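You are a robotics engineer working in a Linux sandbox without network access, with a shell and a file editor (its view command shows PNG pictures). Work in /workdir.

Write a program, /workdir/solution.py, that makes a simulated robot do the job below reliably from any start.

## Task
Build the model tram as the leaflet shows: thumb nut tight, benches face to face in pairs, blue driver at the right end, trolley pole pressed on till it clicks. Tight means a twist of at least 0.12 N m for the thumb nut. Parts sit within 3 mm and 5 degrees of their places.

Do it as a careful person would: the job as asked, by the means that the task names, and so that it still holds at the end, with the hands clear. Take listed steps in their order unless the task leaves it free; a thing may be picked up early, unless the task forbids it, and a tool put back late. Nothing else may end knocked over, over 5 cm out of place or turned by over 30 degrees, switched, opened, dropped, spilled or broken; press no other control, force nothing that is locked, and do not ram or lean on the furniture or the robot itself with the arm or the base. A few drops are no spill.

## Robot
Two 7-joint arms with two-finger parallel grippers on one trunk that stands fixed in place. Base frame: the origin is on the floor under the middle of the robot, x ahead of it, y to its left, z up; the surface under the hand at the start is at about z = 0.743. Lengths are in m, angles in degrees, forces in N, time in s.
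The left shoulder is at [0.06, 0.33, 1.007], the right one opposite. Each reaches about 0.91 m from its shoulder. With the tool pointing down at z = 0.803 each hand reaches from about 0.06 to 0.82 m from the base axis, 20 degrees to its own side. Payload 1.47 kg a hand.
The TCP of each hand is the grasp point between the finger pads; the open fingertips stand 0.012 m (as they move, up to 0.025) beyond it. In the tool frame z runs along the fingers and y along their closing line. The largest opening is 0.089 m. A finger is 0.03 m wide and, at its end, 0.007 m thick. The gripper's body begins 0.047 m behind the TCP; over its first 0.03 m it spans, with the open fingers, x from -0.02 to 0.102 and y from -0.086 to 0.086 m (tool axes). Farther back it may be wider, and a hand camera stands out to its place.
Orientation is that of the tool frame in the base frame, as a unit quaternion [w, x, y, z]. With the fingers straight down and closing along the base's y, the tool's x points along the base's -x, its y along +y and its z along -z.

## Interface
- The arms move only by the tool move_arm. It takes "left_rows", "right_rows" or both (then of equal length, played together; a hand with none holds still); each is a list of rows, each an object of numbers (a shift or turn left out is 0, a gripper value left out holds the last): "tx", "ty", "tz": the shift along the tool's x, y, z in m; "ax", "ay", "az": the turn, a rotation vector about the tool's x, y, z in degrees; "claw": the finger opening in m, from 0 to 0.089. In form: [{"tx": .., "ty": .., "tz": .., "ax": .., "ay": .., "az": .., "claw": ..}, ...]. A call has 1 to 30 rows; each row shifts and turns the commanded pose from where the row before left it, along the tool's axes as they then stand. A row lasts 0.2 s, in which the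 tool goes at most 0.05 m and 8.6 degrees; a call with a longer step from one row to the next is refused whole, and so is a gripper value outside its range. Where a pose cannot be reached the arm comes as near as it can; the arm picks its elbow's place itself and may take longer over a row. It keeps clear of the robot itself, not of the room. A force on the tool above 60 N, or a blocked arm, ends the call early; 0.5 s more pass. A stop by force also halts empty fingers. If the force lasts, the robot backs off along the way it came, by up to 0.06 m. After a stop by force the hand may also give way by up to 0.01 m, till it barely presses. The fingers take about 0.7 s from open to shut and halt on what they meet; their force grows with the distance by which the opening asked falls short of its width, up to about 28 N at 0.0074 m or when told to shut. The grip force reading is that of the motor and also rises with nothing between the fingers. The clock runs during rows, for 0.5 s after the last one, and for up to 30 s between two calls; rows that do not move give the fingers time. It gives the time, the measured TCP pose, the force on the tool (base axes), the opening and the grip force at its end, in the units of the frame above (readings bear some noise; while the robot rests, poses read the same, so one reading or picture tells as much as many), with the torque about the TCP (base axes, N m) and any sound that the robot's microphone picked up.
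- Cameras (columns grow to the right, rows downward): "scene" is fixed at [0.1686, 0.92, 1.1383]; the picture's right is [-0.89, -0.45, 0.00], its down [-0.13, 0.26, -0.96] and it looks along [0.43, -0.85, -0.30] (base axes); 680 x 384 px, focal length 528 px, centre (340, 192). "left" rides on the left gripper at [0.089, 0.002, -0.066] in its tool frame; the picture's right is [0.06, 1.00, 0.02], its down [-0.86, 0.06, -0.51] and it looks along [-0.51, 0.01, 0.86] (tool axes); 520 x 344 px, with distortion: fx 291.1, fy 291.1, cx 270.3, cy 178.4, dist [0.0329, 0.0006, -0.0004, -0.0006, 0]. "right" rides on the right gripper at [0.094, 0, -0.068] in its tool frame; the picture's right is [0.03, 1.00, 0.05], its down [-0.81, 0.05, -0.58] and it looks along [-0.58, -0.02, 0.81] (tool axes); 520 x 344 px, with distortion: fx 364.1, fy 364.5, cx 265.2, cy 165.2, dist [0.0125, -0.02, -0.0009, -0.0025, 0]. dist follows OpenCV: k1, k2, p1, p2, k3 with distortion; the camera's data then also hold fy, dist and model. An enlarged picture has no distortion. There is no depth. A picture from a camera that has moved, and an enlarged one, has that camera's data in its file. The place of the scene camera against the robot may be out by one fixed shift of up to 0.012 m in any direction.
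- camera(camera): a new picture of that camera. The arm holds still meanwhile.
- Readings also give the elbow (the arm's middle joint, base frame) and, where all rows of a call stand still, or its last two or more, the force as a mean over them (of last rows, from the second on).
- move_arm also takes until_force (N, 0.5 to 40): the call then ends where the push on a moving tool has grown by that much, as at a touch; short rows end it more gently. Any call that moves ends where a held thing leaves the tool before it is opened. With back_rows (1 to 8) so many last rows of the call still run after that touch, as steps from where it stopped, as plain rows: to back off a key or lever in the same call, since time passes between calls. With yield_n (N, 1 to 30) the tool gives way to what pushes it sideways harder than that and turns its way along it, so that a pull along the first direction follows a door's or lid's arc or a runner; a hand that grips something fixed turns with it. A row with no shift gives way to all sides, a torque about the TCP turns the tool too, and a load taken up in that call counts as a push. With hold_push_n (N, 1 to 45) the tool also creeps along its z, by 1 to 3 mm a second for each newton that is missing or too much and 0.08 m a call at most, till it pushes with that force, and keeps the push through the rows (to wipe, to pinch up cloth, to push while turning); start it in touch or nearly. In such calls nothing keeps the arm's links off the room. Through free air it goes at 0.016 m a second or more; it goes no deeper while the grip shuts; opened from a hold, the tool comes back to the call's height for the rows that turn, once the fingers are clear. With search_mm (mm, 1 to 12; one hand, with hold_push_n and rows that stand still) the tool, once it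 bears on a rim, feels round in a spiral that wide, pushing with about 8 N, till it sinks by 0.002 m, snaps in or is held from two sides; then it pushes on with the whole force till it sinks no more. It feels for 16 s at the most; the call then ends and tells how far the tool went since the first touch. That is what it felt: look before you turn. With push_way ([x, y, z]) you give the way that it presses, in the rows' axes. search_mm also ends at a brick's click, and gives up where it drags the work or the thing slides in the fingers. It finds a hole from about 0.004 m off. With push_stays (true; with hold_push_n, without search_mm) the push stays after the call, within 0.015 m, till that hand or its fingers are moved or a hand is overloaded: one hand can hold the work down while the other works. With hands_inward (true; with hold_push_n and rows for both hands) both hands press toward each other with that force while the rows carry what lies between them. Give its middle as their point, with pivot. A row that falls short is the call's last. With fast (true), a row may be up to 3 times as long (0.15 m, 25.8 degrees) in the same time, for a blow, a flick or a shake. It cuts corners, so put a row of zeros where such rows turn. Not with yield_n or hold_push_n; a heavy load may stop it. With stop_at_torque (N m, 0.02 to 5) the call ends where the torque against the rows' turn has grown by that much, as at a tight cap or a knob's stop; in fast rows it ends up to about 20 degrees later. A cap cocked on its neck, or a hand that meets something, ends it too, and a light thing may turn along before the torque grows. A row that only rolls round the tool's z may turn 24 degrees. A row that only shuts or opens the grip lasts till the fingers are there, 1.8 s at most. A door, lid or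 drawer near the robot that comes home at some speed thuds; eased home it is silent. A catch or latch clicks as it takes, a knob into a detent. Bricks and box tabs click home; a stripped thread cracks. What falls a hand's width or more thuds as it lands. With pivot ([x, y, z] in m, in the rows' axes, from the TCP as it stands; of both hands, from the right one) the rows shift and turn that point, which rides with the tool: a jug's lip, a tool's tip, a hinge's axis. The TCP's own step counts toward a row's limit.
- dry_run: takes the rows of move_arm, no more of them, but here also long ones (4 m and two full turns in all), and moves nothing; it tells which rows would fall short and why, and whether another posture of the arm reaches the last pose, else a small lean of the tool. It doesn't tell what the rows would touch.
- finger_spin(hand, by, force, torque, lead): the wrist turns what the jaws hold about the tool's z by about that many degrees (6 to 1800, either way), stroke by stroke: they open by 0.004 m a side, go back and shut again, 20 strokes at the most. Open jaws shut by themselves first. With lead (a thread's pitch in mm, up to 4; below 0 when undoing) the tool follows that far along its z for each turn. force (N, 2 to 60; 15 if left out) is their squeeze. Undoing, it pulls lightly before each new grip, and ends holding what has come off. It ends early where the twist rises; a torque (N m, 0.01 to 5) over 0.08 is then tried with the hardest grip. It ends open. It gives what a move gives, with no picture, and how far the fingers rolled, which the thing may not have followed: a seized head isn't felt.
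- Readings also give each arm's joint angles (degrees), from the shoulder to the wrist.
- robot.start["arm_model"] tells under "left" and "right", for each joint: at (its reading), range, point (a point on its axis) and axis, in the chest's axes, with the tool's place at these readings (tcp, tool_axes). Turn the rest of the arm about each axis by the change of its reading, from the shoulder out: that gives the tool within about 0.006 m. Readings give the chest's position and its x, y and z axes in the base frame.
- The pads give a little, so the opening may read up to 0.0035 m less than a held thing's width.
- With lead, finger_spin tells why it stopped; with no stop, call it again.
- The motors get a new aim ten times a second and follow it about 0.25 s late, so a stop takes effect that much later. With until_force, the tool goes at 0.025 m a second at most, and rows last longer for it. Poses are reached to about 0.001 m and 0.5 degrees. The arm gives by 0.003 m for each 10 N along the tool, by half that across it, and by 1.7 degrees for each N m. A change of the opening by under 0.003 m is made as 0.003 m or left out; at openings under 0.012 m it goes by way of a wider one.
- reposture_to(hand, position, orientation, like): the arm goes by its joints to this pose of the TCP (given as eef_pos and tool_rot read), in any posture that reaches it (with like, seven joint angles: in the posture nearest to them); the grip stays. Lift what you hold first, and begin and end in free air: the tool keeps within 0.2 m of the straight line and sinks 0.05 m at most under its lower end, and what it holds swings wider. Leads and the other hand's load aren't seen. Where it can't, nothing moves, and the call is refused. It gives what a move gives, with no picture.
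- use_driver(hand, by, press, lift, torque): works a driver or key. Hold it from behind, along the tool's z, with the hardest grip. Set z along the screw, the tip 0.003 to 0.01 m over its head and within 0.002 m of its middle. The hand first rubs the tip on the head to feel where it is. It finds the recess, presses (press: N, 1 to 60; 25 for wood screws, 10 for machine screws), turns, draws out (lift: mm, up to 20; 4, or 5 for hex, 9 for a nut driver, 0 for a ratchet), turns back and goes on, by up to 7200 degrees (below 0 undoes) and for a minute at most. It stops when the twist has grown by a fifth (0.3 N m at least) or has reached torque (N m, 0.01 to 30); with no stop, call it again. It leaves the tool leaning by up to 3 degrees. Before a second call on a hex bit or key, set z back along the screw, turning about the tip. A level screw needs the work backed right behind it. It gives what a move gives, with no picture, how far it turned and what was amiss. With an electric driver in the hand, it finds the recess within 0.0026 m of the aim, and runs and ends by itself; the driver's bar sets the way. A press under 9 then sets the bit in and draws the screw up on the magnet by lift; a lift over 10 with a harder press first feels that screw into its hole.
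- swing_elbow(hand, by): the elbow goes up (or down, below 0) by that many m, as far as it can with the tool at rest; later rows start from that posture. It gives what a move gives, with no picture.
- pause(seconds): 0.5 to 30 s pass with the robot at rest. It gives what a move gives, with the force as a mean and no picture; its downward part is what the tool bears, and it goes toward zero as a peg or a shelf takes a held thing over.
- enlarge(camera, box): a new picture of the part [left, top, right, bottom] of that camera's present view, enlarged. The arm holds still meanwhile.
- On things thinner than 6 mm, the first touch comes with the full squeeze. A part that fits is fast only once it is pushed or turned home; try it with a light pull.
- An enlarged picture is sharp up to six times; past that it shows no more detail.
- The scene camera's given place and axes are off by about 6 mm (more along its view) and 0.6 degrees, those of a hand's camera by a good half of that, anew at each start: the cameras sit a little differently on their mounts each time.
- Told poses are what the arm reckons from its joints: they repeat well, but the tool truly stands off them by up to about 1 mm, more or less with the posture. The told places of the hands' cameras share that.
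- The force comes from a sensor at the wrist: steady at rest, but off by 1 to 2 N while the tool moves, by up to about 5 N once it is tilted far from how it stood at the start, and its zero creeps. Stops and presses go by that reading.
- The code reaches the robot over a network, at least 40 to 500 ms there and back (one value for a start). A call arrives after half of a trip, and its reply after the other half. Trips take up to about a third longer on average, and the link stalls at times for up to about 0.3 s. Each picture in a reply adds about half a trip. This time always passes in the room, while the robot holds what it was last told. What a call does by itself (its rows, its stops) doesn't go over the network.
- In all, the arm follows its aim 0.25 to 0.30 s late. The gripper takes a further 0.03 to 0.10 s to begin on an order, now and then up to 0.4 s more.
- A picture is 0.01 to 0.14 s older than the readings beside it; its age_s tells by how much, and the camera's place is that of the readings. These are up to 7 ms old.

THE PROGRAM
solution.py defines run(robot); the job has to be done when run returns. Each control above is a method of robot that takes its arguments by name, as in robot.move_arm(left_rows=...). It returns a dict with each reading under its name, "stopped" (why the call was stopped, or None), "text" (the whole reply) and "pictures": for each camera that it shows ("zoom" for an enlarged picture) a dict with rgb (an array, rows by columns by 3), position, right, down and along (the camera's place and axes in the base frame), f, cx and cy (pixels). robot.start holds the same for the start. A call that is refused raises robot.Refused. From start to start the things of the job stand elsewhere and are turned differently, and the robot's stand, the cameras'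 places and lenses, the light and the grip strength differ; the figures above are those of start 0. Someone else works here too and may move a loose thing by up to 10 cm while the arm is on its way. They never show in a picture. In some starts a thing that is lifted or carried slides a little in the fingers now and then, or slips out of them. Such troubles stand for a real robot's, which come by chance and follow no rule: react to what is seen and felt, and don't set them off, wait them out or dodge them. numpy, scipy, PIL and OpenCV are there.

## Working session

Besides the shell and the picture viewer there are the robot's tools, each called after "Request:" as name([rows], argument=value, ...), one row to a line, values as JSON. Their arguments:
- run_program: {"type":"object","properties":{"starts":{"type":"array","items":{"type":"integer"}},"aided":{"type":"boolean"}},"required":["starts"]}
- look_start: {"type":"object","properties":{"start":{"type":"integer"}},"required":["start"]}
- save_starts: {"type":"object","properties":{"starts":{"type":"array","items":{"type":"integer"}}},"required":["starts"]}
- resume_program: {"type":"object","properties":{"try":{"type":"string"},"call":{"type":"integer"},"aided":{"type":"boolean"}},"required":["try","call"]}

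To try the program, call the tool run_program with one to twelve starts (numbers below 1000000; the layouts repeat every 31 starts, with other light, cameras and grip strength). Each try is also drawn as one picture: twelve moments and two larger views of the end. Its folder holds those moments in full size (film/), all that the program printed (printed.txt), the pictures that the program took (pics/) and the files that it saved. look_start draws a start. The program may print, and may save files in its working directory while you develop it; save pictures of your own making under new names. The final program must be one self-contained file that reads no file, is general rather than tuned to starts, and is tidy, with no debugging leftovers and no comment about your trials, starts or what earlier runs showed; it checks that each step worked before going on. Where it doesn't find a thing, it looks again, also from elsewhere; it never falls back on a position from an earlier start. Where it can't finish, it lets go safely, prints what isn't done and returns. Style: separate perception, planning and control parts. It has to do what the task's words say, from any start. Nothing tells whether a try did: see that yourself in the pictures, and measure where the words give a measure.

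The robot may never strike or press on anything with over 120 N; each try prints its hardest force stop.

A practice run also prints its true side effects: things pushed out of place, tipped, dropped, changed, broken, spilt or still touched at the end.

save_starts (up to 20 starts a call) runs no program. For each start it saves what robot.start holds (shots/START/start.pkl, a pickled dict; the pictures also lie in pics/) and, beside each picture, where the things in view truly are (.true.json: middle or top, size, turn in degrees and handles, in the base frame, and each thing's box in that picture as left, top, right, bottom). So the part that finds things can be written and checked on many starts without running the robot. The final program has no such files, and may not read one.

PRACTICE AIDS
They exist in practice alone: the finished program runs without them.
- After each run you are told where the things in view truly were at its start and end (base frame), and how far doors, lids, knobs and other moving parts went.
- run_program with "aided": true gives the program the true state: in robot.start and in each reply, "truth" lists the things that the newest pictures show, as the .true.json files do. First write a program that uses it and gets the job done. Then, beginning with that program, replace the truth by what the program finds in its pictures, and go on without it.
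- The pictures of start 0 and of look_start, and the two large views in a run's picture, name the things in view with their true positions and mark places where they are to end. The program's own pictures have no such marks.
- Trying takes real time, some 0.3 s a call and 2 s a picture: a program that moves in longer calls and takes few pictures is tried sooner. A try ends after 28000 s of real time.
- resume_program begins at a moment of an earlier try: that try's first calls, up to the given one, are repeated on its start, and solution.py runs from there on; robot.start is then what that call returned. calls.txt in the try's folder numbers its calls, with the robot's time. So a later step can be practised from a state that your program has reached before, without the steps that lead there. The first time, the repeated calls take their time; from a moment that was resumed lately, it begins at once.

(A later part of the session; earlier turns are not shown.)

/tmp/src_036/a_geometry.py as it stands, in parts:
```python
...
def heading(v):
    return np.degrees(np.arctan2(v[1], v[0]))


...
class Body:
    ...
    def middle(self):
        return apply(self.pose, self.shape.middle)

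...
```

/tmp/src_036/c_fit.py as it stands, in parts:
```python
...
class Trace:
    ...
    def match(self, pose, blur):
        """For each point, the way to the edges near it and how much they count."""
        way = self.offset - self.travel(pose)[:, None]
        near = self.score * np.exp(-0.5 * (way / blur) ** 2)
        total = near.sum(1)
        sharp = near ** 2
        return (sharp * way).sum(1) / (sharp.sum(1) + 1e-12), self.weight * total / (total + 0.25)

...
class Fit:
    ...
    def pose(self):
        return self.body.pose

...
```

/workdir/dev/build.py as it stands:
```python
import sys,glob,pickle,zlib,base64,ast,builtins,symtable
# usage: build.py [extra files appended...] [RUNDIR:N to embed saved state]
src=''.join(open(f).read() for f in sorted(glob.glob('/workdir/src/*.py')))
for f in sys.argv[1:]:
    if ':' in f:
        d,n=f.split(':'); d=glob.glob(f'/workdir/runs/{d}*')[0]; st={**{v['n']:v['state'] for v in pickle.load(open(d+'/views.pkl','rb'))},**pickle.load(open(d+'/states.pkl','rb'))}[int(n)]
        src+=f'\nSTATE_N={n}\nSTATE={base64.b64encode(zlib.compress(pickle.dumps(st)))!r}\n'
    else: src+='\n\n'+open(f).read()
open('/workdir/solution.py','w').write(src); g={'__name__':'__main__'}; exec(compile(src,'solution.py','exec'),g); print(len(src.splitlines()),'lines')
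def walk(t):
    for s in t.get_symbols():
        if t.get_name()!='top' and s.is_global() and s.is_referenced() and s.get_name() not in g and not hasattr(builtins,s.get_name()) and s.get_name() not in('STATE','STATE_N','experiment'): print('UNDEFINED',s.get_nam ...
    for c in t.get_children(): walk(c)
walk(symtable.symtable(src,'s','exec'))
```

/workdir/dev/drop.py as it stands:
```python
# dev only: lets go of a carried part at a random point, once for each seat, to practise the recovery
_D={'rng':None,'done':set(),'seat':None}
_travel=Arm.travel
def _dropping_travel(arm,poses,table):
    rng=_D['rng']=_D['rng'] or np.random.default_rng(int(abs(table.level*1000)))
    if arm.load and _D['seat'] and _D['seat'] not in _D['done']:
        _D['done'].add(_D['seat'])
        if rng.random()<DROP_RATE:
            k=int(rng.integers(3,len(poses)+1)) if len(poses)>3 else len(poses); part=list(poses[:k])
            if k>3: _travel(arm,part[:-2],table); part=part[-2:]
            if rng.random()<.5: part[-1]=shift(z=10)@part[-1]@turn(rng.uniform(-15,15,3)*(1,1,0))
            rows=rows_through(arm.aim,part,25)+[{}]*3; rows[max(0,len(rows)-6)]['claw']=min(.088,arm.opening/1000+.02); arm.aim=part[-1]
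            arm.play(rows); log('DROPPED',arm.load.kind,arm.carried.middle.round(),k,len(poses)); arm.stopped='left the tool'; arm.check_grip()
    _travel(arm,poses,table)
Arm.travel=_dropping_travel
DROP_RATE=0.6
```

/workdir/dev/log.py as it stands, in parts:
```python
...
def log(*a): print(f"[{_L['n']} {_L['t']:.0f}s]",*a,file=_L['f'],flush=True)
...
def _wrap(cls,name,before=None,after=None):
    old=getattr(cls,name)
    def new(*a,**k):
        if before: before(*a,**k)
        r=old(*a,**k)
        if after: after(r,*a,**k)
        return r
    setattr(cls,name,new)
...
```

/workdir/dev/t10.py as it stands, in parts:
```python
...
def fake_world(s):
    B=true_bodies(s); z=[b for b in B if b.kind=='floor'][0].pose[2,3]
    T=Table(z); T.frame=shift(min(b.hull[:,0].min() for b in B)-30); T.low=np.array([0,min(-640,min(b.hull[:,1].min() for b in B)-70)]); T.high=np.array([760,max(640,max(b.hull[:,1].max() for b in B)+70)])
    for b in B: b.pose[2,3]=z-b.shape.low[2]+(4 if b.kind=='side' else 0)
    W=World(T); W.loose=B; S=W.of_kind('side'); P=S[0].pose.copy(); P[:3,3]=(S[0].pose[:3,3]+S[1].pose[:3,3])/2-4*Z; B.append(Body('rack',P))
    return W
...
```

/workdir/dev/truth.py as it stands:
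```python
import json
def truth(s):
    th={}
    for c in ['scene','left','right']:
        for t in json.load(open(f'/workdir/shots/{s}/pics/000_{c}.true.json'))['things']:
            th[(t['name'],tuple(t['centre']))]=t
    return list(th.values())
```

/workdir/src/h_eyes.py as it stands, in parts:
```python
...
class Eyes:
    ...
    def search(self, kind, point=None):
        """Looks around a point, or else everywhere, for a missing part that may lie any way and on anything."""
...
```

```bash
cd /workdir && cat src/d_detect.py
```

```text
# ======================================================================================
# Perception: recognising the things in a picture
# ======================================================================================

def grown(mask, pixels):
    return cv2.dilate(mask.astype(np.uint8), np.ones((2 * pixels + 1,) * 2, np.uint8)) > 0


def stout(mask, pixels):
    """The parts of a mask that are thicker than some pixels each way."""
    return grown(~grown(~mask, pixels), pixels)


def silhouette(view, pixels):
    """The mask of the convex hull of some pixels."""
    mask = np.zeros(view.size[::-1], np.uint8)
    if len(pixels):
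        cv2.fillConvexPoly(mask, cv2.convexHull(pixels.clip(-5000, 5000).astype(np.int32)), 1)
    return mask > 0


def pixel_grid(low, high, cell):
    return np.stack(np.meshgrid(*[np.arange(a, b + cell, cell) for a, b in zip(low, high)]), -1)


class Sketch:
    """A coarse drawing of the paints that a body would show in a view, and a ring around them."""

    def __init__(self, view, body, others=(), cells=36):
        corners = view.project(body.hull).clip(-2000, 2500)
        self.cell = max(1.0, 2 * body.shape.radius / max(view.pixel_size(body.middle), 0.02) / cells)
        self.grid = pixel_grid(corners.min(0) - 3 * self.cell, corners.max(0) + 3 * self.cell, self.cell)
        _, _, paint, owner = cast([body, *others], view.eye, view.rays(self.grid.reshape(-1, 2)))
        self.paint, owner = paint.reshape(self.grid.shape[:2]), owner.reshape(self.grid.shape[:2])
        self.inside = owner == 0
        self.ring = grown(self.inside, 3) & ~grown(self.inside, 1)


class Evidence:
    """How well each paint would explain each pixel of a view, beside what is known to be there."""
    WARMER = np.float32([0.6, 0.15, -0.79])

    def __init__(self, view, known):
        self.view = view
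        self.match = self._match_paints()
        fingers = [silhouette(view, view.project(apply(finger.pose, solid.points)))
                   for finger in view.fingers for solid in finger.shape.solids]
        self.open = ~grown(np.any(fingers, 0), int(view.f / 50))
        self.table = stout(self.open & (self.match[0] > 0.5), 2)
        ground = [np.argwhere(self.table)[:, ::-1], *[view.project(body.hull) for body in known if body.kind != 'leaflet']]
        self.within = ~grown(~silhouette(view, np.vstack(ground)), 2)
        self.explain(known)

    def _match_paints(self):
        rgb = cv2.GaussianBlur(self.view.soft, (0, 0), min(1.5, self.view.f / 1200))
        rgb *= (COLOURS['table'] / self.view.green).astype(np.float32)
        green = np.float32(COLOURS['table'])
        share = rgb @ green / (green @ green)
        cast_off = rgb - share[..., None] * green
        off_green = norm(cast_off - 0.65 * dot(cast_off, self.WARMER) * self.WARMER) / (1.2 + 0.045 * norm(rgb))
        if (off_green < 0.6).mean() > 0.05:
            exposure = np.clip(np.median(share[off_green < 0.6]), 0.5, 2)
            rgb, share = rgb / exposure, share / exposure
        hue, light = tint(rgb), lightness(rgb)
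        match = [1 / (1 + off_green ** 6 + (share / 1.9) ** 12 + (0.33 / (share + 0.01)) ** 8)]
        lit_table = match[0] / (1 + (0.55 / (share + 0.01)) ** 10)
        for paint_hue, paint_light in zip(TINTS[1:], LIGHTNESSES[1:]):
            depth = np.clip(hue @ paint_hue / (paint_hue @ paint_hue + 1e-6), 0.5, 1.4)
            miss = norm((hue - depth[..., None] * paint_hue) / (0.17 + np.array([0.12, 0.33]) * norm(paint_hue))) ** 2
            lighter = light - paint_light
            miss += (lighter / np.where(lighter > 0, 0.55, 0.95)) ** 2
            match.append((1 - lit_table) / (1 + (miss / 2) ** 2))
        return np.array(match, np.float32)

    def explain(self, known):
        """Works out which pixels the table and the known bodies leave unexplained."""
        view, self.known = self.view, known
        grid = pixel_grid((0, 0), view.size, 3)
        depth, _, paint, owner = cast(self.known, view.eye, view.rays(grid.reshape(-1, 2)))
        rows, columns = ((np.arange(n) + 1) // 3 for n in view.size[::-1])
        self.depth, paint, owner = (a.reshape(grid.shape[:2])[rows][:, columns] for a in (depth, paint, owner))
        slack = int(np.clip(view.f / 250, 2, 8))
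        expected = np.max([self.match[p] * grown(paint == p, slack) for p in np.unique(paint)], 0)
        printed = [number for number, body in enumerate(self.known) if body.kind == 'leaflet']
        expected[grown(np.isin(owner, printed), 3 * slack)] = 1
        self.covered = grown(owner >= 0, slack)
        explained = np.where(self.covered, np.maximum(np.minimum(1, 2.5 * expected), self.match[0]), expected)
        self.strange = (1 - explained) * self.open
        seeming = 0.4 * (1 - self.match[0]) + 0.6 * self.match
        self.gain = (seeming * self.strange + (1.4 * self.match - 1) * explained * ~self.covered) * self.open
        self.lead = self.gain + (self.match - expected) * explained * self.covered * self.open

    def blurred_lead(self, paints, spot, blur):
        lead = np.zeros_like(self.lead)
        for paint in np.unique(paints):
            lead[paint] = cv2.blur(self.lead[paint], (int(3 * blur / self.view.pixel_size(spot)) | 1,) * 2)
        return lead

    def blobs(self):
        """The pixels of each unexplained patch on the table, the largest first."""
        mask = self.within & (self.strange > 0.5)
        mask = cv2.morphologyEx(mask.astype(np.uint8), cv2.MORPH_CLOSE, np.ones((3, 3), np.uint8))
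        labels = cv2.connectedComponents(mask)[1]
        kept = labels[stout(mask > 0, int(np.clip(self.view.f / 200, 2, 12)))]
        return sorted((np.argwhere(labels == k)[:, ::-1] for k in np.unique(kept)), key=len, reverse=True)

    def main_blobs(self):
        """The blobs that show whole, or in the middle of the picture."""
        return [blob for blob in self.blobs() if self.wholeness(blob) > 0.9 or self.view.shows(blob, self.view.size / 3).any()]

    def sharpness(self, blob):
        """The share of a blob's free border that is a sharp edge; it is small for a shadow."""
        mask, light = self.mask(blob), np.log(cv2.GaussianBlur(self.view.soft, (0, 0), 1) + 10)
        edges = grown(np.hypot(*[norm(slope) for slope in np.gradient(light, axis=(0, 1))]) > 0.085, 3)
        border = grown(mask, 1) & (mask == 0) & ~grown(self.covered, 4)
        return (edges & border).sum() / (border.sum() + 10)

    def mask(self, blob):
        mask = np.zeros_like(self.strange)
        mask[blob[:, 1], blob[:, 0]] = 1
        return mask

    def wholeness(self, blob):
        """The share of a blob's border that is not cut off by a finger or by the picture's edge."""
        mask = np.pad(self.mask(blob), 5)
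        return np.pad(self.open, 5)[grown(mask, 5) & ~grown(mask, 4)].mean()

    def is_worth_a_look(self, blob, spot):
        """Whether a blob is whole, of a part's size at least, and still unexplained."""
        area = self.strange[blob[:, 1], blob[:, 0]].sum()
        return area > 0.4 * len(blob) and area * self.view.pixel_size(spot) ** 2 > 60 and self.wholeness(blob) > 0.8

    def denies(self, body):
        """Whether a body should show, but does not."""
        score, shown = self.rate(body)
        return shown > 0.9 and score < (-0.7 if body.kind == 'stray' else 0.3)

    def levels(self, blob, table_level):
        """The heights of the level surfaces that lie behind a blob."""
        rays = self.view.rays(blob[::1 + len(blob) // 300])
        depth, normal, _, owner = cast(self.known, self.view.eye, rays)
        heights = np.where(owner < 0, table_level, self.view.eye[2] + depth * rays[:, 2])[normal[:, 2] > 0.99]
        values, counts = np.unique(heights.round(1), return_counts=True)
        return [values[k] for k in np.argsort(-counts)[:3] if counts[k] > 0.1 * len(heights)] or [table_level]

    def _cells(self, image, grid, cell):
        image = cv2.blur(image, (int(cell) | 1,) * 2)
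        return self.view.sample(grid, image) * self.view.shows(grid)

    def slide(self, body, blob, cache):
        """The body slid along its level to where it best explains a blob, and its score there."""
        view, sketch = self.view, Sketch(self.view, body)
        key = round(sketch.cell, 1)
        if key not in cache:
            grid = pixel_grid(blob.min(0) - 44 * sketch.cell, blob.max(0) + 44 * sketch.cell, sketch.cell)
            cache[key] = grid, *(self._cells(image, grid, sketch.cell) for image in (self.mask(blob), self.strange)), {}
        grid, own, strange, gains = cache[key]

        def summed(image, mask):
            return cv2.matchTemplate(image, mask.astype(np.float32), cv2.TM_CCORR)

        area = max(sketch.inside.sum(), 1)
        score = -0.4 * summed(strange, sketch.ring) / max(sketch.ring.sum(), 1)
        for paint in np.unique(sketch.paint[sketch.inside]):
            if paint not in gains:
                gains[paint] = self._cells(self.gain[paint], grid, sketch.cell)
            score += summed(gains[paint], sketch.inside & (sketch.paint == paint)) / area
        covered = summed(own, sketch.inside)
        score = np.where(covered < 0.1 * area, -1, score + 0.4 * covered / max(own.sum(), 1))
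        row, column = np.unravel_index(score.argmax(), score.shape)
        middle = view.on_level(view.project(body.middle) + grid[row, column] - sketch.grid[0, 0], body.middle[2])
        return score.max(), body.at(shift(*(middle - body.middle)) @ body.pose)

    def beside(self, body):
        return [other for other in self.known if not body.is_same(other)]

    def rate(self, body):
        """How well a body's paints match what shows of it, and which share of it shows."""
        sketch = Sketch(self.view, body, self.beside(body), 64)
        pixels = np.clip(np.rint(sketch.grid).astype(int), 0, self.view.size - 1)
        at = pixels[..., 1], pixels[..., 0]
        shown = self.view.shows(sketch.grid) & self.open[at]
        inside, ring = sketch.inside & shown, sketch.ring & shown
        if not inside.any():
            return 0.0, 0.0
        match = self.match[(sketch.paint, *at)]
        agree = 0.4 + 0.6 * match - 1.4 * self.match[0][at] * (1 - match)
        score = agree[inside].mean() - 0.4 * self.strange[at][ring].sum() / max(ring.sum(), 1)
        return score, inside.sum() / Sketch(self.view, body, (), 64).inside.sum()


def coverage(view, body, blob):
    """The share of a blob that lies within a body's outline."""
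    return silhouette(view, view.project(body.hull))[blob[:, 1], blob[:, 0]].mean()


class Sighting:
    """A guess at a body, fitted to views and judged by its edges and its paints."""

    def __init__(self, evidences, body, freedom=None, reach=None):
        if freedom is None:
            freedom = RESTING if body.pose[2, 2] > 0.999 else LYING
        self.fit = Fit(body, [evidence.view for evidence in evidences], evidences[0].beside(body), freedom,
                       reach or max(3.0, 0.08 * body.shape.radius))
        self.body = self.fit.body
        paints, shown = np.array([evidence.rate(self.body) for evidence in evidences]).T
        self.paints, self.shown = paints @ shown / (shown.sum() + 1e-6), shown.max()
        self.score = (self.paints + self.fit.quality) / 2
        self.is_sound = self.shown > 0.5 and self.score > (0.5 if body.kind in VARIANTS else 0.62)


def guesses(evidence, blob, kinds, levels):
    """Bodies that rest in their usual way and may explain a blob, with their scores, the best first."""
    view, cache, found = evidence.view, {}, []
    for kind, level in itertools.product(kinds, levels):
        for up in usual_ups(kind):
            height = Body(kind, resting(kind, up, 0, Z * level)).middle[2]
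            spot = np.r_[view.on_level(blob.mean(0), height)[:2], level]
            sketch = Sketch(view, Body(kind, resting(kind, up, 45, spot)))
            if sketch.inside.sum() * sketch.cell ** 2 > 5 * len(blob):
                continue

            def tried(yaw, spot):
                return *evidence.slide(Body(kind, resting(kind, up, yaw, spot)), blob, cache), yaw

            full = 30 if kind in ROUND else 360 if kind in ONE_WAY else 180
            coarse = [tried(yaw, spot) for yaw in range(0, full, 6 if kind == 'pole' else 20)]
            peaks = [c for k, c in enumerate(coarse) if c[0] >= max(coarse[k - 1][0], coarse[(k + 1) % len(coarse)][0])]
            for best in sorted(peaks, key=lambda c: -c[0])[:2]:
                for step in (8, 3) if best[0] > 0.1 else ():
                    there = np.r_[best[1].middle[:2], level]
                    best = max((tried(best[2] + k * step, there) for k in (-1, 0, 1)), key=lambda c: c[0])
                found.append(best[:2])
    return sorted(found, key=lambda guess: -guess[0])


def identify(evidence, blob, kinds, table_level):
    """The bodies that best explain a blob: one thing, or the rack with what stands in it."""
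    def merit(sighting):
        return sighting.score + 0.25 * min(0.8, coverage(evidence.view, sighting.body, blob))

    sightings = []
    for _, guess in guesses(evidence, blob, kinds, evidence.levels(blob, table_level))[:6]:
        variants = [Sighting([evidence], Body(guess.kind, guess.pose, shape), reach=7) for shape in VARIANTS.get(guess.kind, ())]
        sightings += variants or [Sighting([evidence], guess)]
    best = max((sighting for sighting in sightings if sighting.is_sound), key=merit, default=None)
    return best.body.members() if best and merit(best) > 0.8 else []


def recognise(evidence, kinds, table_level):
    """The bodies that a view leaves unexplained; each then counts as known in it."""
    found, barren = [], set()
    while len(found) < 8 and len(barren) < 5:
        blobs = [blob for blob in evidence.main_blobs() if tuple(blob[0]) not in barren]
        if not blobs:
            break
        bodies = identify(evidence, blobs[0], kinds, table_level)
        bodies = [body for body in bodies if not any(body.is_same(other) for other in evidence.known)]
        if not bodies:
            barren.add(tuple(blobs[0][0]))
            continue
        found += bodies
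        evidence.explain(evidence.known + bodies)
    return found


def find_again(evidence, body):
    """The best sighting of a large body that may have been pushed away and turned."""
    tries = [(2, body)]
    for blob in evidence.blobs()[:2]:
        cache = {}
        tries += [evidence.slide(body.at(body.pose @ turn(Z * yaw)), blob, cache) for yaw in range(-60, 61, 4)]
    return max((Sighting([evidence], moved) for _, moved in sorted(tries, key=lambda t: -t[0])[:5]), key=lambda s: s.score)


def stray(view, blob, level):
    """A body that stands for a blob which is none of the known things."""
    centre, size, yaw = cv2.minAreaRect(view.on_level(blob, level)[:, :2].astype(np.float32))
    shape = Shape([block(size[0] + 1, size[1] + 1, (0, min(60, 5 + 1.5 * min(size))), 'wood')])
    return Body('stray', shift(*centre, level) @ turn(Z * yaw), shape)


def mark_strength(view, body, others):
    """How much the marked strip of a body differs from the plain one; None where they do not show."""
    colours = []
    for xs, y, zs in MARKS[body.kind]:
        points = apply(body.pose, [(x, y, z) for x in xs for z in zs])
        pixels = view.project(points)
        depth = cast([body, *others, *view.fingers], view.eye, unit(points - view.eye))[0]
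        seen = view.shows(pixels, 2) & (depth > norm(points - view.eye) - 2.5)
        if seen.sum() < 15:
            return None
        colours.append(view.sample(pixels[None, seen])[0].mean(0))
    return norm(tint(colours[0]) - tint(colours[1]))


def straight_edge(points):
    """The frame in the middle of the longest line of points across the robot's front."""
    def lined_up(yaw):
        local = apply(turn(Z * -yaw), points)
        depth = np.sort(local[:, 0])
        start = depth[np.argmax(np.searchsorted(depth, depth + 14) - np.arange(len(depth)))]
        return local[np.abs(local[:, 0] - start - 7) <= 7]

    yaw = max(np.arange(-50, 50, 0.5), key=lambda yaw: len(lined_up(yaw)) - lined_up(yaw)[:, 0].std() * 5)
    return turn(Z * yaw) @ shift(*np.median(lined_up(yaw), 0))


class Table:
    """The table's height and outline, and the leaflet on it, as far as wide views have shown them."""

    def __init__(self, level):
        self.level, self.shots, self.leaflet = level, [], None
        self.frame, self.low, self.high = shift(250), np.array([0, -500]), np.array([600, 500])

    def add(self, evidence):
        bare = stout(evidence.table, 6)
        border, rim = bare & grown(~np.pad(bare, 1), 1)[1:-1, 1:-1], bare & grown(~bare & evidence.open, 1)
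        self.shots.append((evidence.view, evidence.table.astype(np.uint8), {'border': border, 'rim': rim}))

    def _points(self, which):
        points = np.vstack([view.on_level(np.argwhere(masks[which])[:, ::-1], self.level) for view, _, masks in self.shots])
        points = points[norm(points[:, :2]) < 1500]
        return points[np.unique(np.rint(points / 5), axis=0, return_index=True)[1]]

    def _showed(self, points):
        """Whether the table's top showed at any point of each row of points."""
        return np.any([view.sample(view.project(points), bare) * view.shows(view.project(points))
                       for view, bare, _ in self.shots], (0, 2))

    def outline(self):
        rim = self._points('rim')
        self.frame = straight_edge(rim[rim[:, 0] < 600])
        local = apply(inv(self.frame), self._points('border'))
        self.low, self.high = np.r_[0, local[:, 1].min()], local[:, :2].max(0)
        rim = rim[self.edge_gap(rim) > 60]
        before_leaflet = rim[~self._showed(rim[:, None] + np.outer(range(30, 180, 10), X))]
        self.leaflet = self._leaflet(straight_edge(before_leaflet)) if len(before_leaflet) > 30 else None

    def _leaflet(self, frame):
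        """The leaflet with its lower edge in a frame; it reaches both ways to where the table showed."""
        ys = np.arange(-480, 481, 2)
        bare = ys[self._showed(apply(frame, [[(x, y, 0) for x in (20, 30, 40)] for y in ys]))]
        return Body('leaflet', frame, leaflet_shape((bare[bare < 0].max(initial=ys[0]), bare[bare > 0].min(initial=ys[-1]))))

    def wall_gap(self, points):
        """How far points are from the lines of the side and back edges, where walls may stand."""
        local = apply(inv(self.frame), points)
        return np.minimum((self.high - local[..., :2]).min(-1), local[..., 1] - self.low[1])

    def edge_gap(self, points):
        return np.minimum(self.wall_gap(points), apply(inv(self.frame), points)[..., 0])
```

```bash
cd /workdir/dev && cat t5.py | head -30 && cat > /tmp/q1.py <<'EOF'
from t10 import *
W=fake_world(0)
for b in W.loose: print(b.kind,b.middle.round(),round(heading(b.pose[:,0])))
EOF
python3 - < /tmp/q1.py
```

```text
from lib import *
from truth import truth
NAMES={'cobbled plinth':'plinth','wheelset':'wheelset','tram truck':'truck','tram floor':'floor','tram bench':'bench','driver figure':'driver','passenger figure':'passenger','tram side':'side','tram cab':'cab','tram roof':'roof','destination box':'box'}
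def true_bodies(s):
    out=[]
    for t in truth(s%31):
        k=NAMES[t['name']]; out.append(Body(k,shift(*np.array(t['centre'])*1000)@turn(Z*t['yaw'])@shift(*-SHAPES[k].middle*(0,0,1))))
    return out
RUNS={0:'010',1:'010',3:'012',9:'012',13:'012'}
def calibrated(s,verbose=False):
    V=load_views(f'/workdir/runs/{RUNS[s]}_start{s}/views.pkl'); B=true_bodies(s); F=[b for b in B if b.kind=='floor'][0]; zs=[]
    for h in SIDES:
        fits=[]
        for v in V:
            if v.side==h and v.tag=='calib':
                f=Fit(F,[v],freedom=[20,20,10,.01,.01,30],reach=14); fits.append(Fit(f.body,[v],freedom=ANY_POSE,reach=2))
        C,P=calibrate(fits); zs.append(P[2,3])
        if verbose: print(s,h,[round(f.quality,2) for f in fits],gap(C,np.eye(4)),gap(P,F.pose),'res',np.std([gap(f.views[0].pose@C@inv(f.views[0].pose)@f.pose,P) for f in fits],0))
        for v in V:
            if v.side==h: v.pose=v.told@C
    return V,B,np.mean(zs)
if __name__=='__main__':
    import collections
    S=collections.defaultdict(list)
    for s in RUNS:
        V,B,z=calibrated(s,True)
        for v in V:
            if v.tag=='wide': continue
            sm=cv2.blur(v.soft,(9,9)); r,g,b=np.moveaxis(np.log(sm+4),-1,0); gr=np.minimum(g-r,g-b); c=np.median(sm[gr>np.percentile(gr,95)-.08],0)
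            im=v.soft*np.array(COLOURS['table'])/c
plinth [716. -49. 775.] -1
wheelset [514. 362. 754.] -136
wheelset [ 527. -206.  754.] -142
truck [543. 275. 756.] -2
floor [513.  29. 747.] -101
bench [ 804. -204.  757.] -159
bench [669. 502. 757.] -87
bench [ 899. -374.  757.] -150
bench [ 454. -384.  757.] -178
driver [ 451. -299.  762.] 8
passenger [ 497. -113.  762.] 60
side [670. 334. 775.] -96
side [714. 330. 775.] 84
cab [ 852. -333.  771.] -18
cab [ 620. -391.  771.] 81
roof [879. 366. 758.] -7
rack [692. 332. 748.] -96
```

```bash
cd /workdir && ls runs | tail -22 && cat >> dev/drop.py <<'EOF'
_wrap(Job,'advance',before=lambda j,s:_D.update(seat=s.name))
EOF
cat > dev/sl.py <<'EOF'
# very short log: one line for each plan
import sys,glob,re
for d in sorted(glob.glob(f'/workdir/runs/{sys.argv[1]}*')):
    out=[]; cur=''
    for l in open(d+'/log.txt'):
        m=re.match(r'\[(\d+) (\d+)s\] +(.*)',l)
        if not m: out.append(l.rstrip()[:150]); continue
        n,t,s=m.groups(); s=re.sub(' +',' ',s).replace('array','').replace('[ ','[')
        if s.startswith('PLAN'):
            k=re.search(r'(left|right) (\w+) \[',s); lean=re.search(r'lean (\d+)',s)[1]
            out.append(f" |{n} {k[1][0].upper()}:{k[2][:5]}"+('' if s.endswith('seat') else '-hand' if s.endswith('handover') else f'-mv{lean}'))
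        elif s.startswith('HEIGHT'):
            h=float(re.search(r' (-?\d+\.\d)\d F',s)[1])
            if h>2: out.append(f' {h:.0f}')
        elif s.startswith('< pushed'): out.append(' p'+s.split()[2])
        elif s.startswith('< dry_run'): out.append(' ~')
        elif s.startswith(('SETBACK','END','REFUSED','<','Traceback','PIN','DROPPED')): out.append(f'\n  [{n}] {s[:110]}\n')
    print(d.split('/')[-1],''.join(out).replace('\n\n','\n'))
EOF
python3 dev/build.py dev/log.py; df -h /workdir | tail -1
```

```text
027_start3
028_start7
029_start7
030_start7
031_start7
032_start7
033_start7
034_start3
034_start4
034_start5
034_start6
035_start4
036_start10
036_start11
036_start12
036_start35
036_start36
036_start37
036_start8
036_start9
037_start36
038_start36
2769 lines
/dev/vda        252G  2.6G   79G   4% /
```

Request:
run_program(starts=[8,9,11,35,36,37], aided=true)

```text
start 8: the program ran to its end; ended at 1040 s after 637 calls; force stops 0; side effects: none; picture: runs/039_start8/film.png
truly, at the start (base frame, m): cobbled plinth middle [0.59, -0.205, 0.763], turned 158.0 degrees; wheelset middle [0.396, 0.449, 0.742], turned -43.0 degrees; wheelset middle [0.597, -0.314, 0.742], turned -90.0 degrees; tram truck middle [0.731, 0.101, 0.744], turned 148.0 degrees; tram floor middle [0.389, -0.026, 0.735], turned 87.0 degrees; tram bench middle [0.392, -0.346, 0.745], turned 85.0 degrees; tram bench middle [0.347, -0.272, 0.745], turned -10.0 degrees; tram bench middle [0.566, 0.406, 0.745], turned 13.0 degrees; tram bench middle [0.321, -0.437, 0.745], turned -2.0 degrees; driver figure middle [0.389, -0.235, 0.751], turned -39.0 degrees; passenger figure middle [0.494, -0.303, 0.751], turned 163.0 degrees; tram side middle [0.509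, 0.247, 0.763], turned -86.0 degrees; tram side middle [0.553, 0.249, 0.763], turned 94.0 degrees; tram cab middle [0.694, -0.044, 0.759], turned 103.0 degrees; tram cab middle [0.427, -0.485, 0.759], turned -60.0 degrees; tram roof middle [0.73, 0.246, 0.746], turned -27.0 degrees
truly, at the end (base frame, m): cobbled plinth middle [0.521, -0.078, 0.763], turned 82.0 degrees; wheelset middle [0.526, -0.047, 0.759], turned -98.0 degrees; tram truck middle [0.521, -0.079, 0.768], turned -98.0 degrees; tram floor middle [0.522, -0.079, 0.779], turned -98.0 degrees; tram bench middle [0.518, -0.102, 0.792], turned -98.0 degrees; tram bench middle [0.514, -0.132, 0.792], turned 82.0 degrees; tram bench middle [0.526, -0.055, 0.792], turned 82.0 degrees; tram bench middle [0.53, -0.025, 0.792], turned -98.0 degrees; driver figure middle [0.532, -0.006, 0.797], turned 10.0 degrees; passenger figure middle [0.501, -0.227, 0.737], turned 172.0 degrees; tram side middle [0.509, 0.247, 0.763], turned -86.0 degrees; tram side middle [0.553, 0.249, 0.763], turned 94.0 degrees; tram cab middle [0.694, -0.044, 0.759], turned 103.0 degrees; tram cab middle [0.427, -0.485, 0.759], turned -60.0 degrees; tram roof middle [0.73, 0.246, 0.746], turned -27.0 degrees; destination box middle [0.681, -0.12, 0.739], turned -180.0 degrees
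Setback: the passenger slipped out of the fingers
Giving up: no passenger can be reached
Not done: passenger, near side, far side, right cab, left cab, roof, right destination box, left destination box, trolley pole

start 9: the program ran to its end; ended at 1762 s after 949 calls; force stops 0; side effects: none; picture: runs/039_start9/film.png
truly, at the start (base frame, m): cobbled plinth middle [0.675, 0.028, 0.774], turned -67.0 degrees; wheelset middle [0.626, 0.481, 0.753], turned 134.0 degrees; wheelset middle [0.698, -0.14, 0.753], turned 84.0 degrees; tram truck middle [0.473, 0.267, 0.755], turned 110.0 degrees; tram floor middle [0.477, 0.033, 0.746], turned -96.0 degrees; tram bench middle [0.516, -0.109, 0.757], turned -1.0 degrees; tram bench middle [0.547, 0.053, 0.757], turned 84.0 degrees; tram bench middle [0.817, 0.109, 0.757], turned 151.0 degrees; tram bench middle [0.598, -0.323, 0.757], turned -51.0 degrees; driver figure middle [0.501, -0.264, 0.762], turned 16.0 degrees; passenger figure middle [0.616, -0.232, 0.762], turned -21.0 degrees; tram side middle [0.56, 0.347, 0.774], turned -96.0 degrees; tram side middle [0.603, 0.342, 0.774], turned 84.0 degrees; tram cab middle [0.84, -0.212, 0.77], turned 178.0 degrees; tram cab middle [0.572, -0.093, 0.77], turned 137.0 degrees; tram roof middle [0.784, 0.46, 0.758], turned 146.0 degrees
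truly, at the end (base frame, m): cobbled plinth middle [0.601, 0.1, 0.774], turned -97.0 degrees; wheelset middle [0.606, 0.132, 0.77], turned -97.0 degrees; wheelset middle [0.596, 0.068, 0.77], turned -97.0 degrees; tram truck middle [0.601, 0.1, 0.779], turned -97.0 degrees; tram floor middle [0.601, 0.1, 0.79], turned 83.0 degrees; tram bench middle [0.603, 0.124, 0.804], turned 83.0 degrees; tram bench middle [0.607, 0.153, 0.804], turned -97.0 degrees; tram bench middle [0.594, 0.046, 0.804], turned 83.0 degrees; tram bench middle [0.597, 0.076, 0.804], turned -97.0 degrees; driver figure middle [0.591, 0.027, 0.809], turned -77.0 degrees; passenger figure middle [0.61, 0.173, 0.809], turned -135.0 degrees; tram side middle [0.58, 0.103, 0.817], turned -97.0 degrees; tram side middle [0.621, 0.097, 0.817], turned 83.0 degrees; tram cab middle [0.613, 0.194, 0.817], turned 83.0 degrees; tram cab middle [0.589, 0.005, 0.817], turned -97.0 degrees; tram roof middle [0.601, 0.099, 0.855], turned 83.0 degrees
Setback: the bench lies a little differently
Setback: the bench 4 slid too far in the fingers
The tram is built.

start 11: the program ran to its end; ended at 846 s after 547 calls; force stops 0; side effects: none; picture: runs/039_start11/film.png
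truly, at the start (base frame, m): cobbled plinth middle [0.661, -0.146, 0.768], turned 98.0 degrees; wheelset middle [0.365, -0.242, 0.747], turned -113.0 degrees; wheelset middle [0.521, -0.374, 0.747], turned 23.0 degrees; tram truck middle [0.53, -0.07, 0.749], turned 114.0 degrees; tram floor middle [0.435, -0.044, 0.74], turned -94.0 degrees; tram bench middle [0.595, 0.1, 0.75], turned 85.0 degrees; tram bench middle [0.835, -0.314, 0.75], turned -3.0 degrees; tram bench middle [0.514, 0.399, 0.75], turned 129.0 degrees; tram bench middle [0.433, -0.268, 0.75], turned -36.0 degrees; driver figure middle [0.499, -0.528, 0.756], turned -61.0 degrees; passenger figure middle [0.421, -0.196, 0.756], turned 29.0 degrees; tram side middle [0.525, 0.206, 0.768], turned -94.0 degrees; tram side middle [0.569, 0.203, 0.768], turned 86.0 degrees; tram cab middle [0.532, -0.435, 0.764], turned 134.0 degrees; tram cab middle [0.484, -0.287, 0.764], turned -47.0 degrees; tram roof middle [0.679, 0.12, 0.751], turned -102.0 degrees
truly, at the end (base frame, m): cobbled plinth middle [0.662, -0.144, 0.768], turned 97.0 degrees; tram truck middle [0.663, -0.144, 0.773], turned 96.0 degrees; tram floor middle [0.662, -0.144, 0.784], turned -84.0 degrees; tram bench middle [0.669, -0.197, 0.797], turned 96.0 degrees; tram bench middle [0.835, -0.314, 0.75], turned -3.0 degrees; tram bench middle [0.66, -0.12, 0.797], turned 96.0 degrees; tram bench middle [0.665, -0.167, 0.797], turned -84.0 degrees; driver figure middle [0.499, -0.528, 0.756], turned -61.0 degrees; passenger figure middle [0.421, -0.196, 0.756], turned 29.0 degrees; tram side middle [0.525, 0.206, 0.768], turned -94.0 degrees; tram side middle [0.569, 0.203, 0.768], turned 86.0 degrees; tram cab middle [0.532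, -0.435, 0.764], turned 134.0 degrees; tram cab middle [0.484, -0.287, 0.764], turned -47.0 degrees; tram roof middle [0.679, 0.12, 0.751], turned -102.0 degrees; destination box middle [0.361, -0.017, 0.744], turned 90.0 degrees; thumb nut middle [0.662, -0.144, 0.794], turned 108.0 degrees
Setback: the bench is not where it was
Giving up: no bench can be reached
Not done: bench 4, driver, passenger, near side, far side, right cab, left cab, roof, right destination box, left destination box, trolley pole

start 35: the program ran to its end; ended at 1440 s after 839 calls; force stops 0; side effects: none; picture: runs/039_start35/film.png
truly, at the start (base frame, m): cobbled plinth middle [0.609, -0.003, 0.772], turned 78.0 degrees; wheelset middle [0.758, 0.323, 0.751], turned 158.0 degrees; wheelset middle [0.481, -0.239, 0.751], turned 98.0 degrees; tram truck middle [0.428, 0.285, 0.753], turned -99.0 degrees; tram floor middle [0.41, 0.018, 0.744], turned -90.0 degrees; tram bench middle [0.371, -0.391, 0.754], turned -167.0 degrees; tram bench middle [0.486, -0.074, 0.754], turned -1.0 degrees; tram bench middle [0.614, -0.362, 0.754], turned -112.0 degrees; tram bench middle [0.478, -0.412, 0.754], turned 168.0 degrees; driver figure middle [0.436, -0.196, 0.76], turned 121.0 degrees; passenger figure middle [0.554, 0.479, 0.76], turned 165.0 degrees; tram side middle [0.531, 0.309, 0.772], turned -97.0 degrees; tram side middle [0.575, 0.304, 0.772], turned 83.0 degrees; tram cab middle [0.524, -0.315, 0.768], turned 172.0 degrees; tram cab middle [0.681, -0.192, 0.768], turned 55.0 degrees; tram roof middle [0.666, 0.43, 0.755], turned -69.0 degrees
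truly, at the end (base frame, m): cobbled plinth middle [0.611, 0.0, 0.772], turned 77.0 degrees; wheelset middle [0.619, 0.031, 0.768], turned -103.0 degrees; wheelset middle [0.606, -0.032, 0.768], turned 77.0 degrees; tram truck middle [0.612, 0.0, 0.777], turned -104.0 degrees; tram floor middle [0.612, 0.0, 0.788], turned 76.0 degrees; tram bench middle [0.618, 0.022, 0.801], turned 76.0 degrees; driver figure middle [0.629, 0.071, 0.806], turned 175.0 degrees; tram side middle [0.632, -0.005, 0.815], turned 76.0 degrees; tram side middle [0.592, 0.005, 0.815], turned -104.0 degrees; tram cab middle [0.635, 0.092, 0.815], turned 76.0 degrees; tram cab middle [0.589, -0.093, 0.815], turned -104.0 degrees; tram roof middle [0.612, -0.001, 0.852], turned -104.0 degrees; destination box middle [0.635, 0.09, 0.853], turned -104.0 degrees; destination box middle [0.59, -0.092, 0.853], turned -104.0 degrees; thumb nut middle [0.611, 0.0, 0.798], turned -95.0 degrees; trolley pole middle [0.606, -0.026, 0.885], turned 76.0 degrees
The tram is built.

start 36: the program ran to its end; ended at 1128 s after 567 calls; force stops 2, the hardest at 72 N; side effects: tram floor is still touched; tram nut is still touched; picture: runs/039_start36/film.png
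truly, at the start (base frame, m): cobbled plinth middle [0.622, 0.175, 0.766], turned 16.0 degrees; wheelset middle [0.563, -0.242, 0.745], turned -34.0 degrees; wheelset middle [0.368, 0.369, 0.745], turned 51.0 degrees; tram truck middle [0.614, 0.349, 0.747], turned 143.0 degrees; tram floor middle [0.435, 0.317, 0.738], turned -102.0 degrees; tram bench middle [0.505, 0.048, 0.748], turned 38.0 degrees; tram bench middle [0.469, -0.072, 0.748], turned -99.0 degrees; tram bench middle [0.406, -0.106, 0.748], turned 158.0 degrees; tram bench middle [0.8, -0.073, 0.748], turned -26.0 degrees; driver figure middle [0.486, -0.124, 0.753], turned 92.0 degrees; passenger figure middle [0.681, -0.251, 0.753], turned 93.0 degrees; tram side middle [0.556, 0.509, 0.766], turned -97.0 degrees; tram side middle [0.6, 0.504, 0.766], turned 83.0 degrees; tram cab middle [0.616, -0.031, 0.762], turned 88.0 degrees; tram cab middle [0.459, -0.264, 0.762], turned 111.0 degrees; tram roof middle [0.583, 0.663, 0.749], turned 6.0 degrees
truly, at the end (base frame, m): cobbled plinth middle [0.485, 0.319, 0.769], turned -93.0 degrees; wheelset middle [0.486, 0.351, 0.766], turned -94.0 degrees; tram truck middle [0.485, 0.319, 0.774], turned 86.0 degrees; tram floor middle [0.485, 0.319, 0.785], turned 86.0 degrees; tram bench middle [0.505, 0.048, 0.748], turned 38.0 degrees; tram bench middle [0.469, -0.072, 0.748], turned -99.0 degrees; tram bench middle [0.406, -0.106, 0.748], turned 158.0 degrees; driver figure middle [0.486, -0.124, 0.753], turned 92.0 degrees; passenger figure middle [0.681, -0.251, 0.753], turned 93.0 degrees; tram side middle [0.586, 0.508, 0.748], turned -95.0 degrees; tram side middle [0.633, 0.505, 0.745], turned 85.0 degrees; tram cab middle [0.616,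 -0.031, 0.762], turned 88.0 degrees; tram cab middle [0.459, -0.264, 0.762], turned 111.0 degrees; tram roof middle [0.583, 0.663, 0.749], turned 6.0 degrees; destination box middle [0.602, 0.197, 0.742], turned 153.0 degrees; destination box middle [0.726, 0.454, 0.742], turned 53.0 degrees
Setback: the right arm has no way to its goal
Setback: the left arm fell short
Setback: the model is not where it was
Setback: the left arm fell short
Setback: the left arm fell short
Setback: the left arm was stopped: stopped in row 14 (left hand): the force on the tool passed its limit at 72 N (the readings are from after the stop); the commanded pose is now the measured one
Setback: the left arm fell short
Setback: the left arm fell short
Setback: the left arm fell short
Setback: the left arm fell short
Setback: the left arm fell short
Setback: the left arm fell short
Setback: the left arm fell short
Setback: the left arm fell short
Setback: the left arm fell short
Setback: the left arm fell short
Setback: the left arm fell short
Setback: the left arm fell short
Setback: the left arm fell short
Setback: the left arm fell short
Setback: the left arm fell short
Setback: the left arm was stopped: stopped in row 4 (left hand): the force on the tool passed its limit at 60 N (the readings are from after the stop); the commanded pose is now the measured one
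Setback: the left arm fell short
Setback: the left arm fell short
Setback: the left arm fell short
Setback: the left arm fell short
Setback: the left arm fell short
Setback: the left arm fell short
Setback: the left arm fell short
Setback: the left arm fell short
Giving up: a step keeps failing
Not done: thumb nut, bench 1, bench 2, bench 3, bench 4, driver, passenger, near side, far side, right cab, left cab, roof, right destination box, left destination box, trolley pole

start 37: the program ran to its end; ended at 1940 s after 925 calls; force stops 0; side effects: none; picture: runs/039_start37/film.png
truly, at the start (base frame, m): cobbled plinth middle [0.671, 0.017, 0.779], turned 129.0 degrees; wheelset middle [0.553, -0.327, 0.758], turned 141.0 degrees; wheelset middle [0.466, -0.238, 0.758], turned -96.0 degrees; tram truck middle [0.486, 0.225, 0.76], turned -45.0 degrees; tram floor middle [0.453, 0.041, 0.751], turned -96.0 degrees; tram bench middle [0.551, -0.418, 0.761], turned 98.0 degrees; tram bench middle [0.613, 0.443, 0.761], turned 123.0 degrees; tram bench middle [0.521, -0.279, 0.761], turned -100.0 degrees; tram bench middle [0.441, -0.186, 0.761], turned -87.0 degrees; driver figure middle [0.686, -0.25, 0.766], turned -170.0 degrees; passenger figure middle [0.403, -0.264, 0.766], turned 9.0 degrees; tram side middle [0.599, 0.271, 0.779], turned -89.0 degrees; tram side middle [0.643, 0.272, 0.779], turned 91.0 degrees; tram cab middle [0.562, -0.208, 0.775], turned -32.0 degrees; tram cab middle [0.5, -0.368, 0.775], turned -26.0 degrees; tram roof middle [0.734, 0.31, 0.762], turned -91.0 degrees
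truly, at the end (base frame, m): cobbled plinth middle [0.586, -0.019, 0.779], turned 74.0 degrees; tram truck middle [0.586, -0.019, 0.784], turned 74.0 degrees; tram floor middle [0.586, -0.019, 0.795], turned -106.0 degrees; tram bench middle [0.58, -0.042, 0.808], turned -105.0 degrees; tram bench middle [0.572, -0.071, 0.808], turned 74.0 degrees; tram bench middle [0.601, 0.033, 0.808], turned -106.0 degrees; tram bench middle [0.593, 0.004, 0.808], turned 74.0 degrees; driver figure middle [0.606, 0.052, 0.813], turned -120.0 degrees; passenger figure middle [0.566, -0.09, 0.813], turned -97.0 degrees; tram side middle [0.607, -0.024, 0.822], turned 74.0 degrees; tram side middle [0.566, -0.013, 0.822], turned -106.0 degrees; tram cab middle [0.612, 0.073, 0.822], turned 74.0 degrees; tram cab middle [0.56, -0.111, 0.822], turned -106.0 degrees; tram roof middle [0.586, -0.019, 0.859], turned -106.0 degrees; destination box middle [0.611, 0.072, 0.86], turned 74.0 degrees; destination box middle [0.56, -0.11, 0.86], turned 74.0 degrees
Setback: the left arm fell short
The tram is built.
```

```bash
cd /workdir && python3 dev/sl.py 039 | cut -c1-700 | grep -v "fell short" | head -70
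```

```text
039_start11  |202 R:wheel |226 R:wheel-mv0 |245 R:wheel |269 R:truck |290 R:floor |311 R:nut 6 6 |409 R:bench |434 R:bench |458 L:bench-mv0 |480 R:bench
  [490] SETBACK the bench is not where it was 1
  [515] PIN bench [440. 102. 751.] 12 (([440., 102., 751.]), ([0., 0., 1.])) 0.77
 |515 R:bench
  [547] END real 829 cpu 84 elbow -0.465

039_start35  |145 R:wheel |168 L:wheel |197 L:truck |220 L:floor |243 L:nut 6 6 |344 R:bench |370 R:bench |395 L:bench |423 R:bench |452 L:drive |480 L:passe |515 L:side |540 L:side |563 R:cab-mv0 |582 L:cab |610 R:cab |638 L:roof |667 R:box-mv0 |686 L:box |718 R:box
  [762] PIN pole [772. -294. 749.] 12 (([773., -295., 748.]), ([0.17, 0.98, 0.01])) 0.84
 |762 R:pole-mv22 |779 R:pole-hand
  [823] < move_arm heard: snap | stopped in row 11 (left hand): the force on the tool changed by as much as was asked;
 p1
  [839] END real 1503 cpu 91 elbow -0.4978

039_start36  ~ ~ ~ ~ ~ ~ ~ ~
  [49] SETBACK the right arm has no way to its goal 1
 |183 L:wheel |206 R:wheel-mv0 |228 L:wheel |254 L:truck |275 L:floor |296 R:nut-mv0 |316 L:nut 6 6
  [488] PIN nut [633. 167. 796.] 21 (([627., 174., 793.]), ([-0., -0., 1.])) 0.87
 |488 L:nut
  [502] SETBACK the model is not where it was 1
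  [508] < move_arm stops so far: 1, the hardest at 72 N | stopped in row 14 (left hand): the force on the tool passed 
  [508] SETBACK the left arm was stopped: stopped in row 14 (left hand): the force on the tool passed its limit at 72 
  [542] < move_arm stops so far: 2, the hardest at 72 N | stopped in row 4 (left hand): the force on the tool passed i
  [542] SETBACK the left arm was stopped: stopped in row 4 (left hand): the force on the tool passed its limit at 60 N
  [567] END real 1560 cpu 64 elbow -0.412

039_start37  |154 L:plint-mv0 |171 R:wheel-mv0 |190 R:wheel |214 R:wheel-mv0 |232 R:wheel |256 L:truck |281 L:floor |302 R:nut 6 6 |406 L:bench |435 R:bench |463 L:bench |492 R:bench |519 R:drive |543 R:passe |579 L:side |604 L:side |627 R:cab |655 R:cab |680 L:roof |705 R:box |736 L:box-mv45 |758 L:box-mv10
  [773] < move_arm left hand out of reach, approached as far as the arm can: row 3 (row 3: the arm is stretched; short
  [807] PIN box [761. 320. 759.] 12 (([761., 320., 755.]), ([-0., -0., 1.])) 0.85
 |807 L:box
  [851] PIN pole [663. -382. 755.] 12 (([663., -382., 755.]), ([0.16, 0.99, 0. ])) 0.82
 |851 R:pole-mv8 |867 R:pole-hand
  [911] < move_arm heard: snap | stopped in row 11 (left hand): the force on the tool changed by as much as was asked;
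 p1
  [925] END real 1910 cpu 104 elbow -0.469

039_start8  |178 R:box-mv0 |195 R:plint-mv0 |211 R:wheel |235 L:wheel |264 L:truck-mv0 |283 L:truck |304 L:floor |327 R:nut 12 12 12 6 6 |442 L:bench |471 R:bench |499 L:bench |527 R:bench |556 L:drive |588 R:passe
  [602] < move_arm stopped in row 16 (right hand): the held thing left the tool; the commanded pose is now the measure
  [602] SETBACK the passenger slipped out of the fingers 1
  [622] PIN passenger [499. -241. 740.] 25 None 0.77
  [635] PIN passenger [505. -186. 795.] 25 (([494., -164., 782.]), ([1. , 0. , -0.1])) 0.63
  [637] END real 1015 cpu 96 elbow -0.4961

039_start9  |141 L:bench-mv0 |158 L:plint-mv0 |179 L:wheel |208 R:wheel |236 L:truck |264 L:floor |287 R:nut 6 6 |393 L:bench |417 L:bench |441 R:bench |469 L:bench-mv30 |489 L:bench
  [493] SETBACK the bench lies a little differently 1
 |493 L:bench
  [506] SETBACK the bench 4 slid too far in the fingers 1
  [529] PIN bench [480. 199. 758.] 12 (([485., 196., 757.]), ([0., -0., 1.])) 0.86
 |529 L:bench |554 R:drive |584 R:passe-mv0 |600 L:passe |638 L:side |662 L:side |685 R:cab |715 R:cab-mv30 |733 L:cab |762 L:roof-mv0 |779 L:roof |802 L:box |828 R:box-mv0 |851 L:box
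  [895] PIN pole [686. -262. 751.] 12 (([688., -257., 754.]), ([0.29, 0.96, 0. ])) 0.78
 |895 R:pole-hand
  [939] < move_arm heard: snap | stopped in row 12 (left hand): the force on the tool changed by as much as was asked;
 p1
  [949] END real 1721 cpu 121 elbow -0.4821
```

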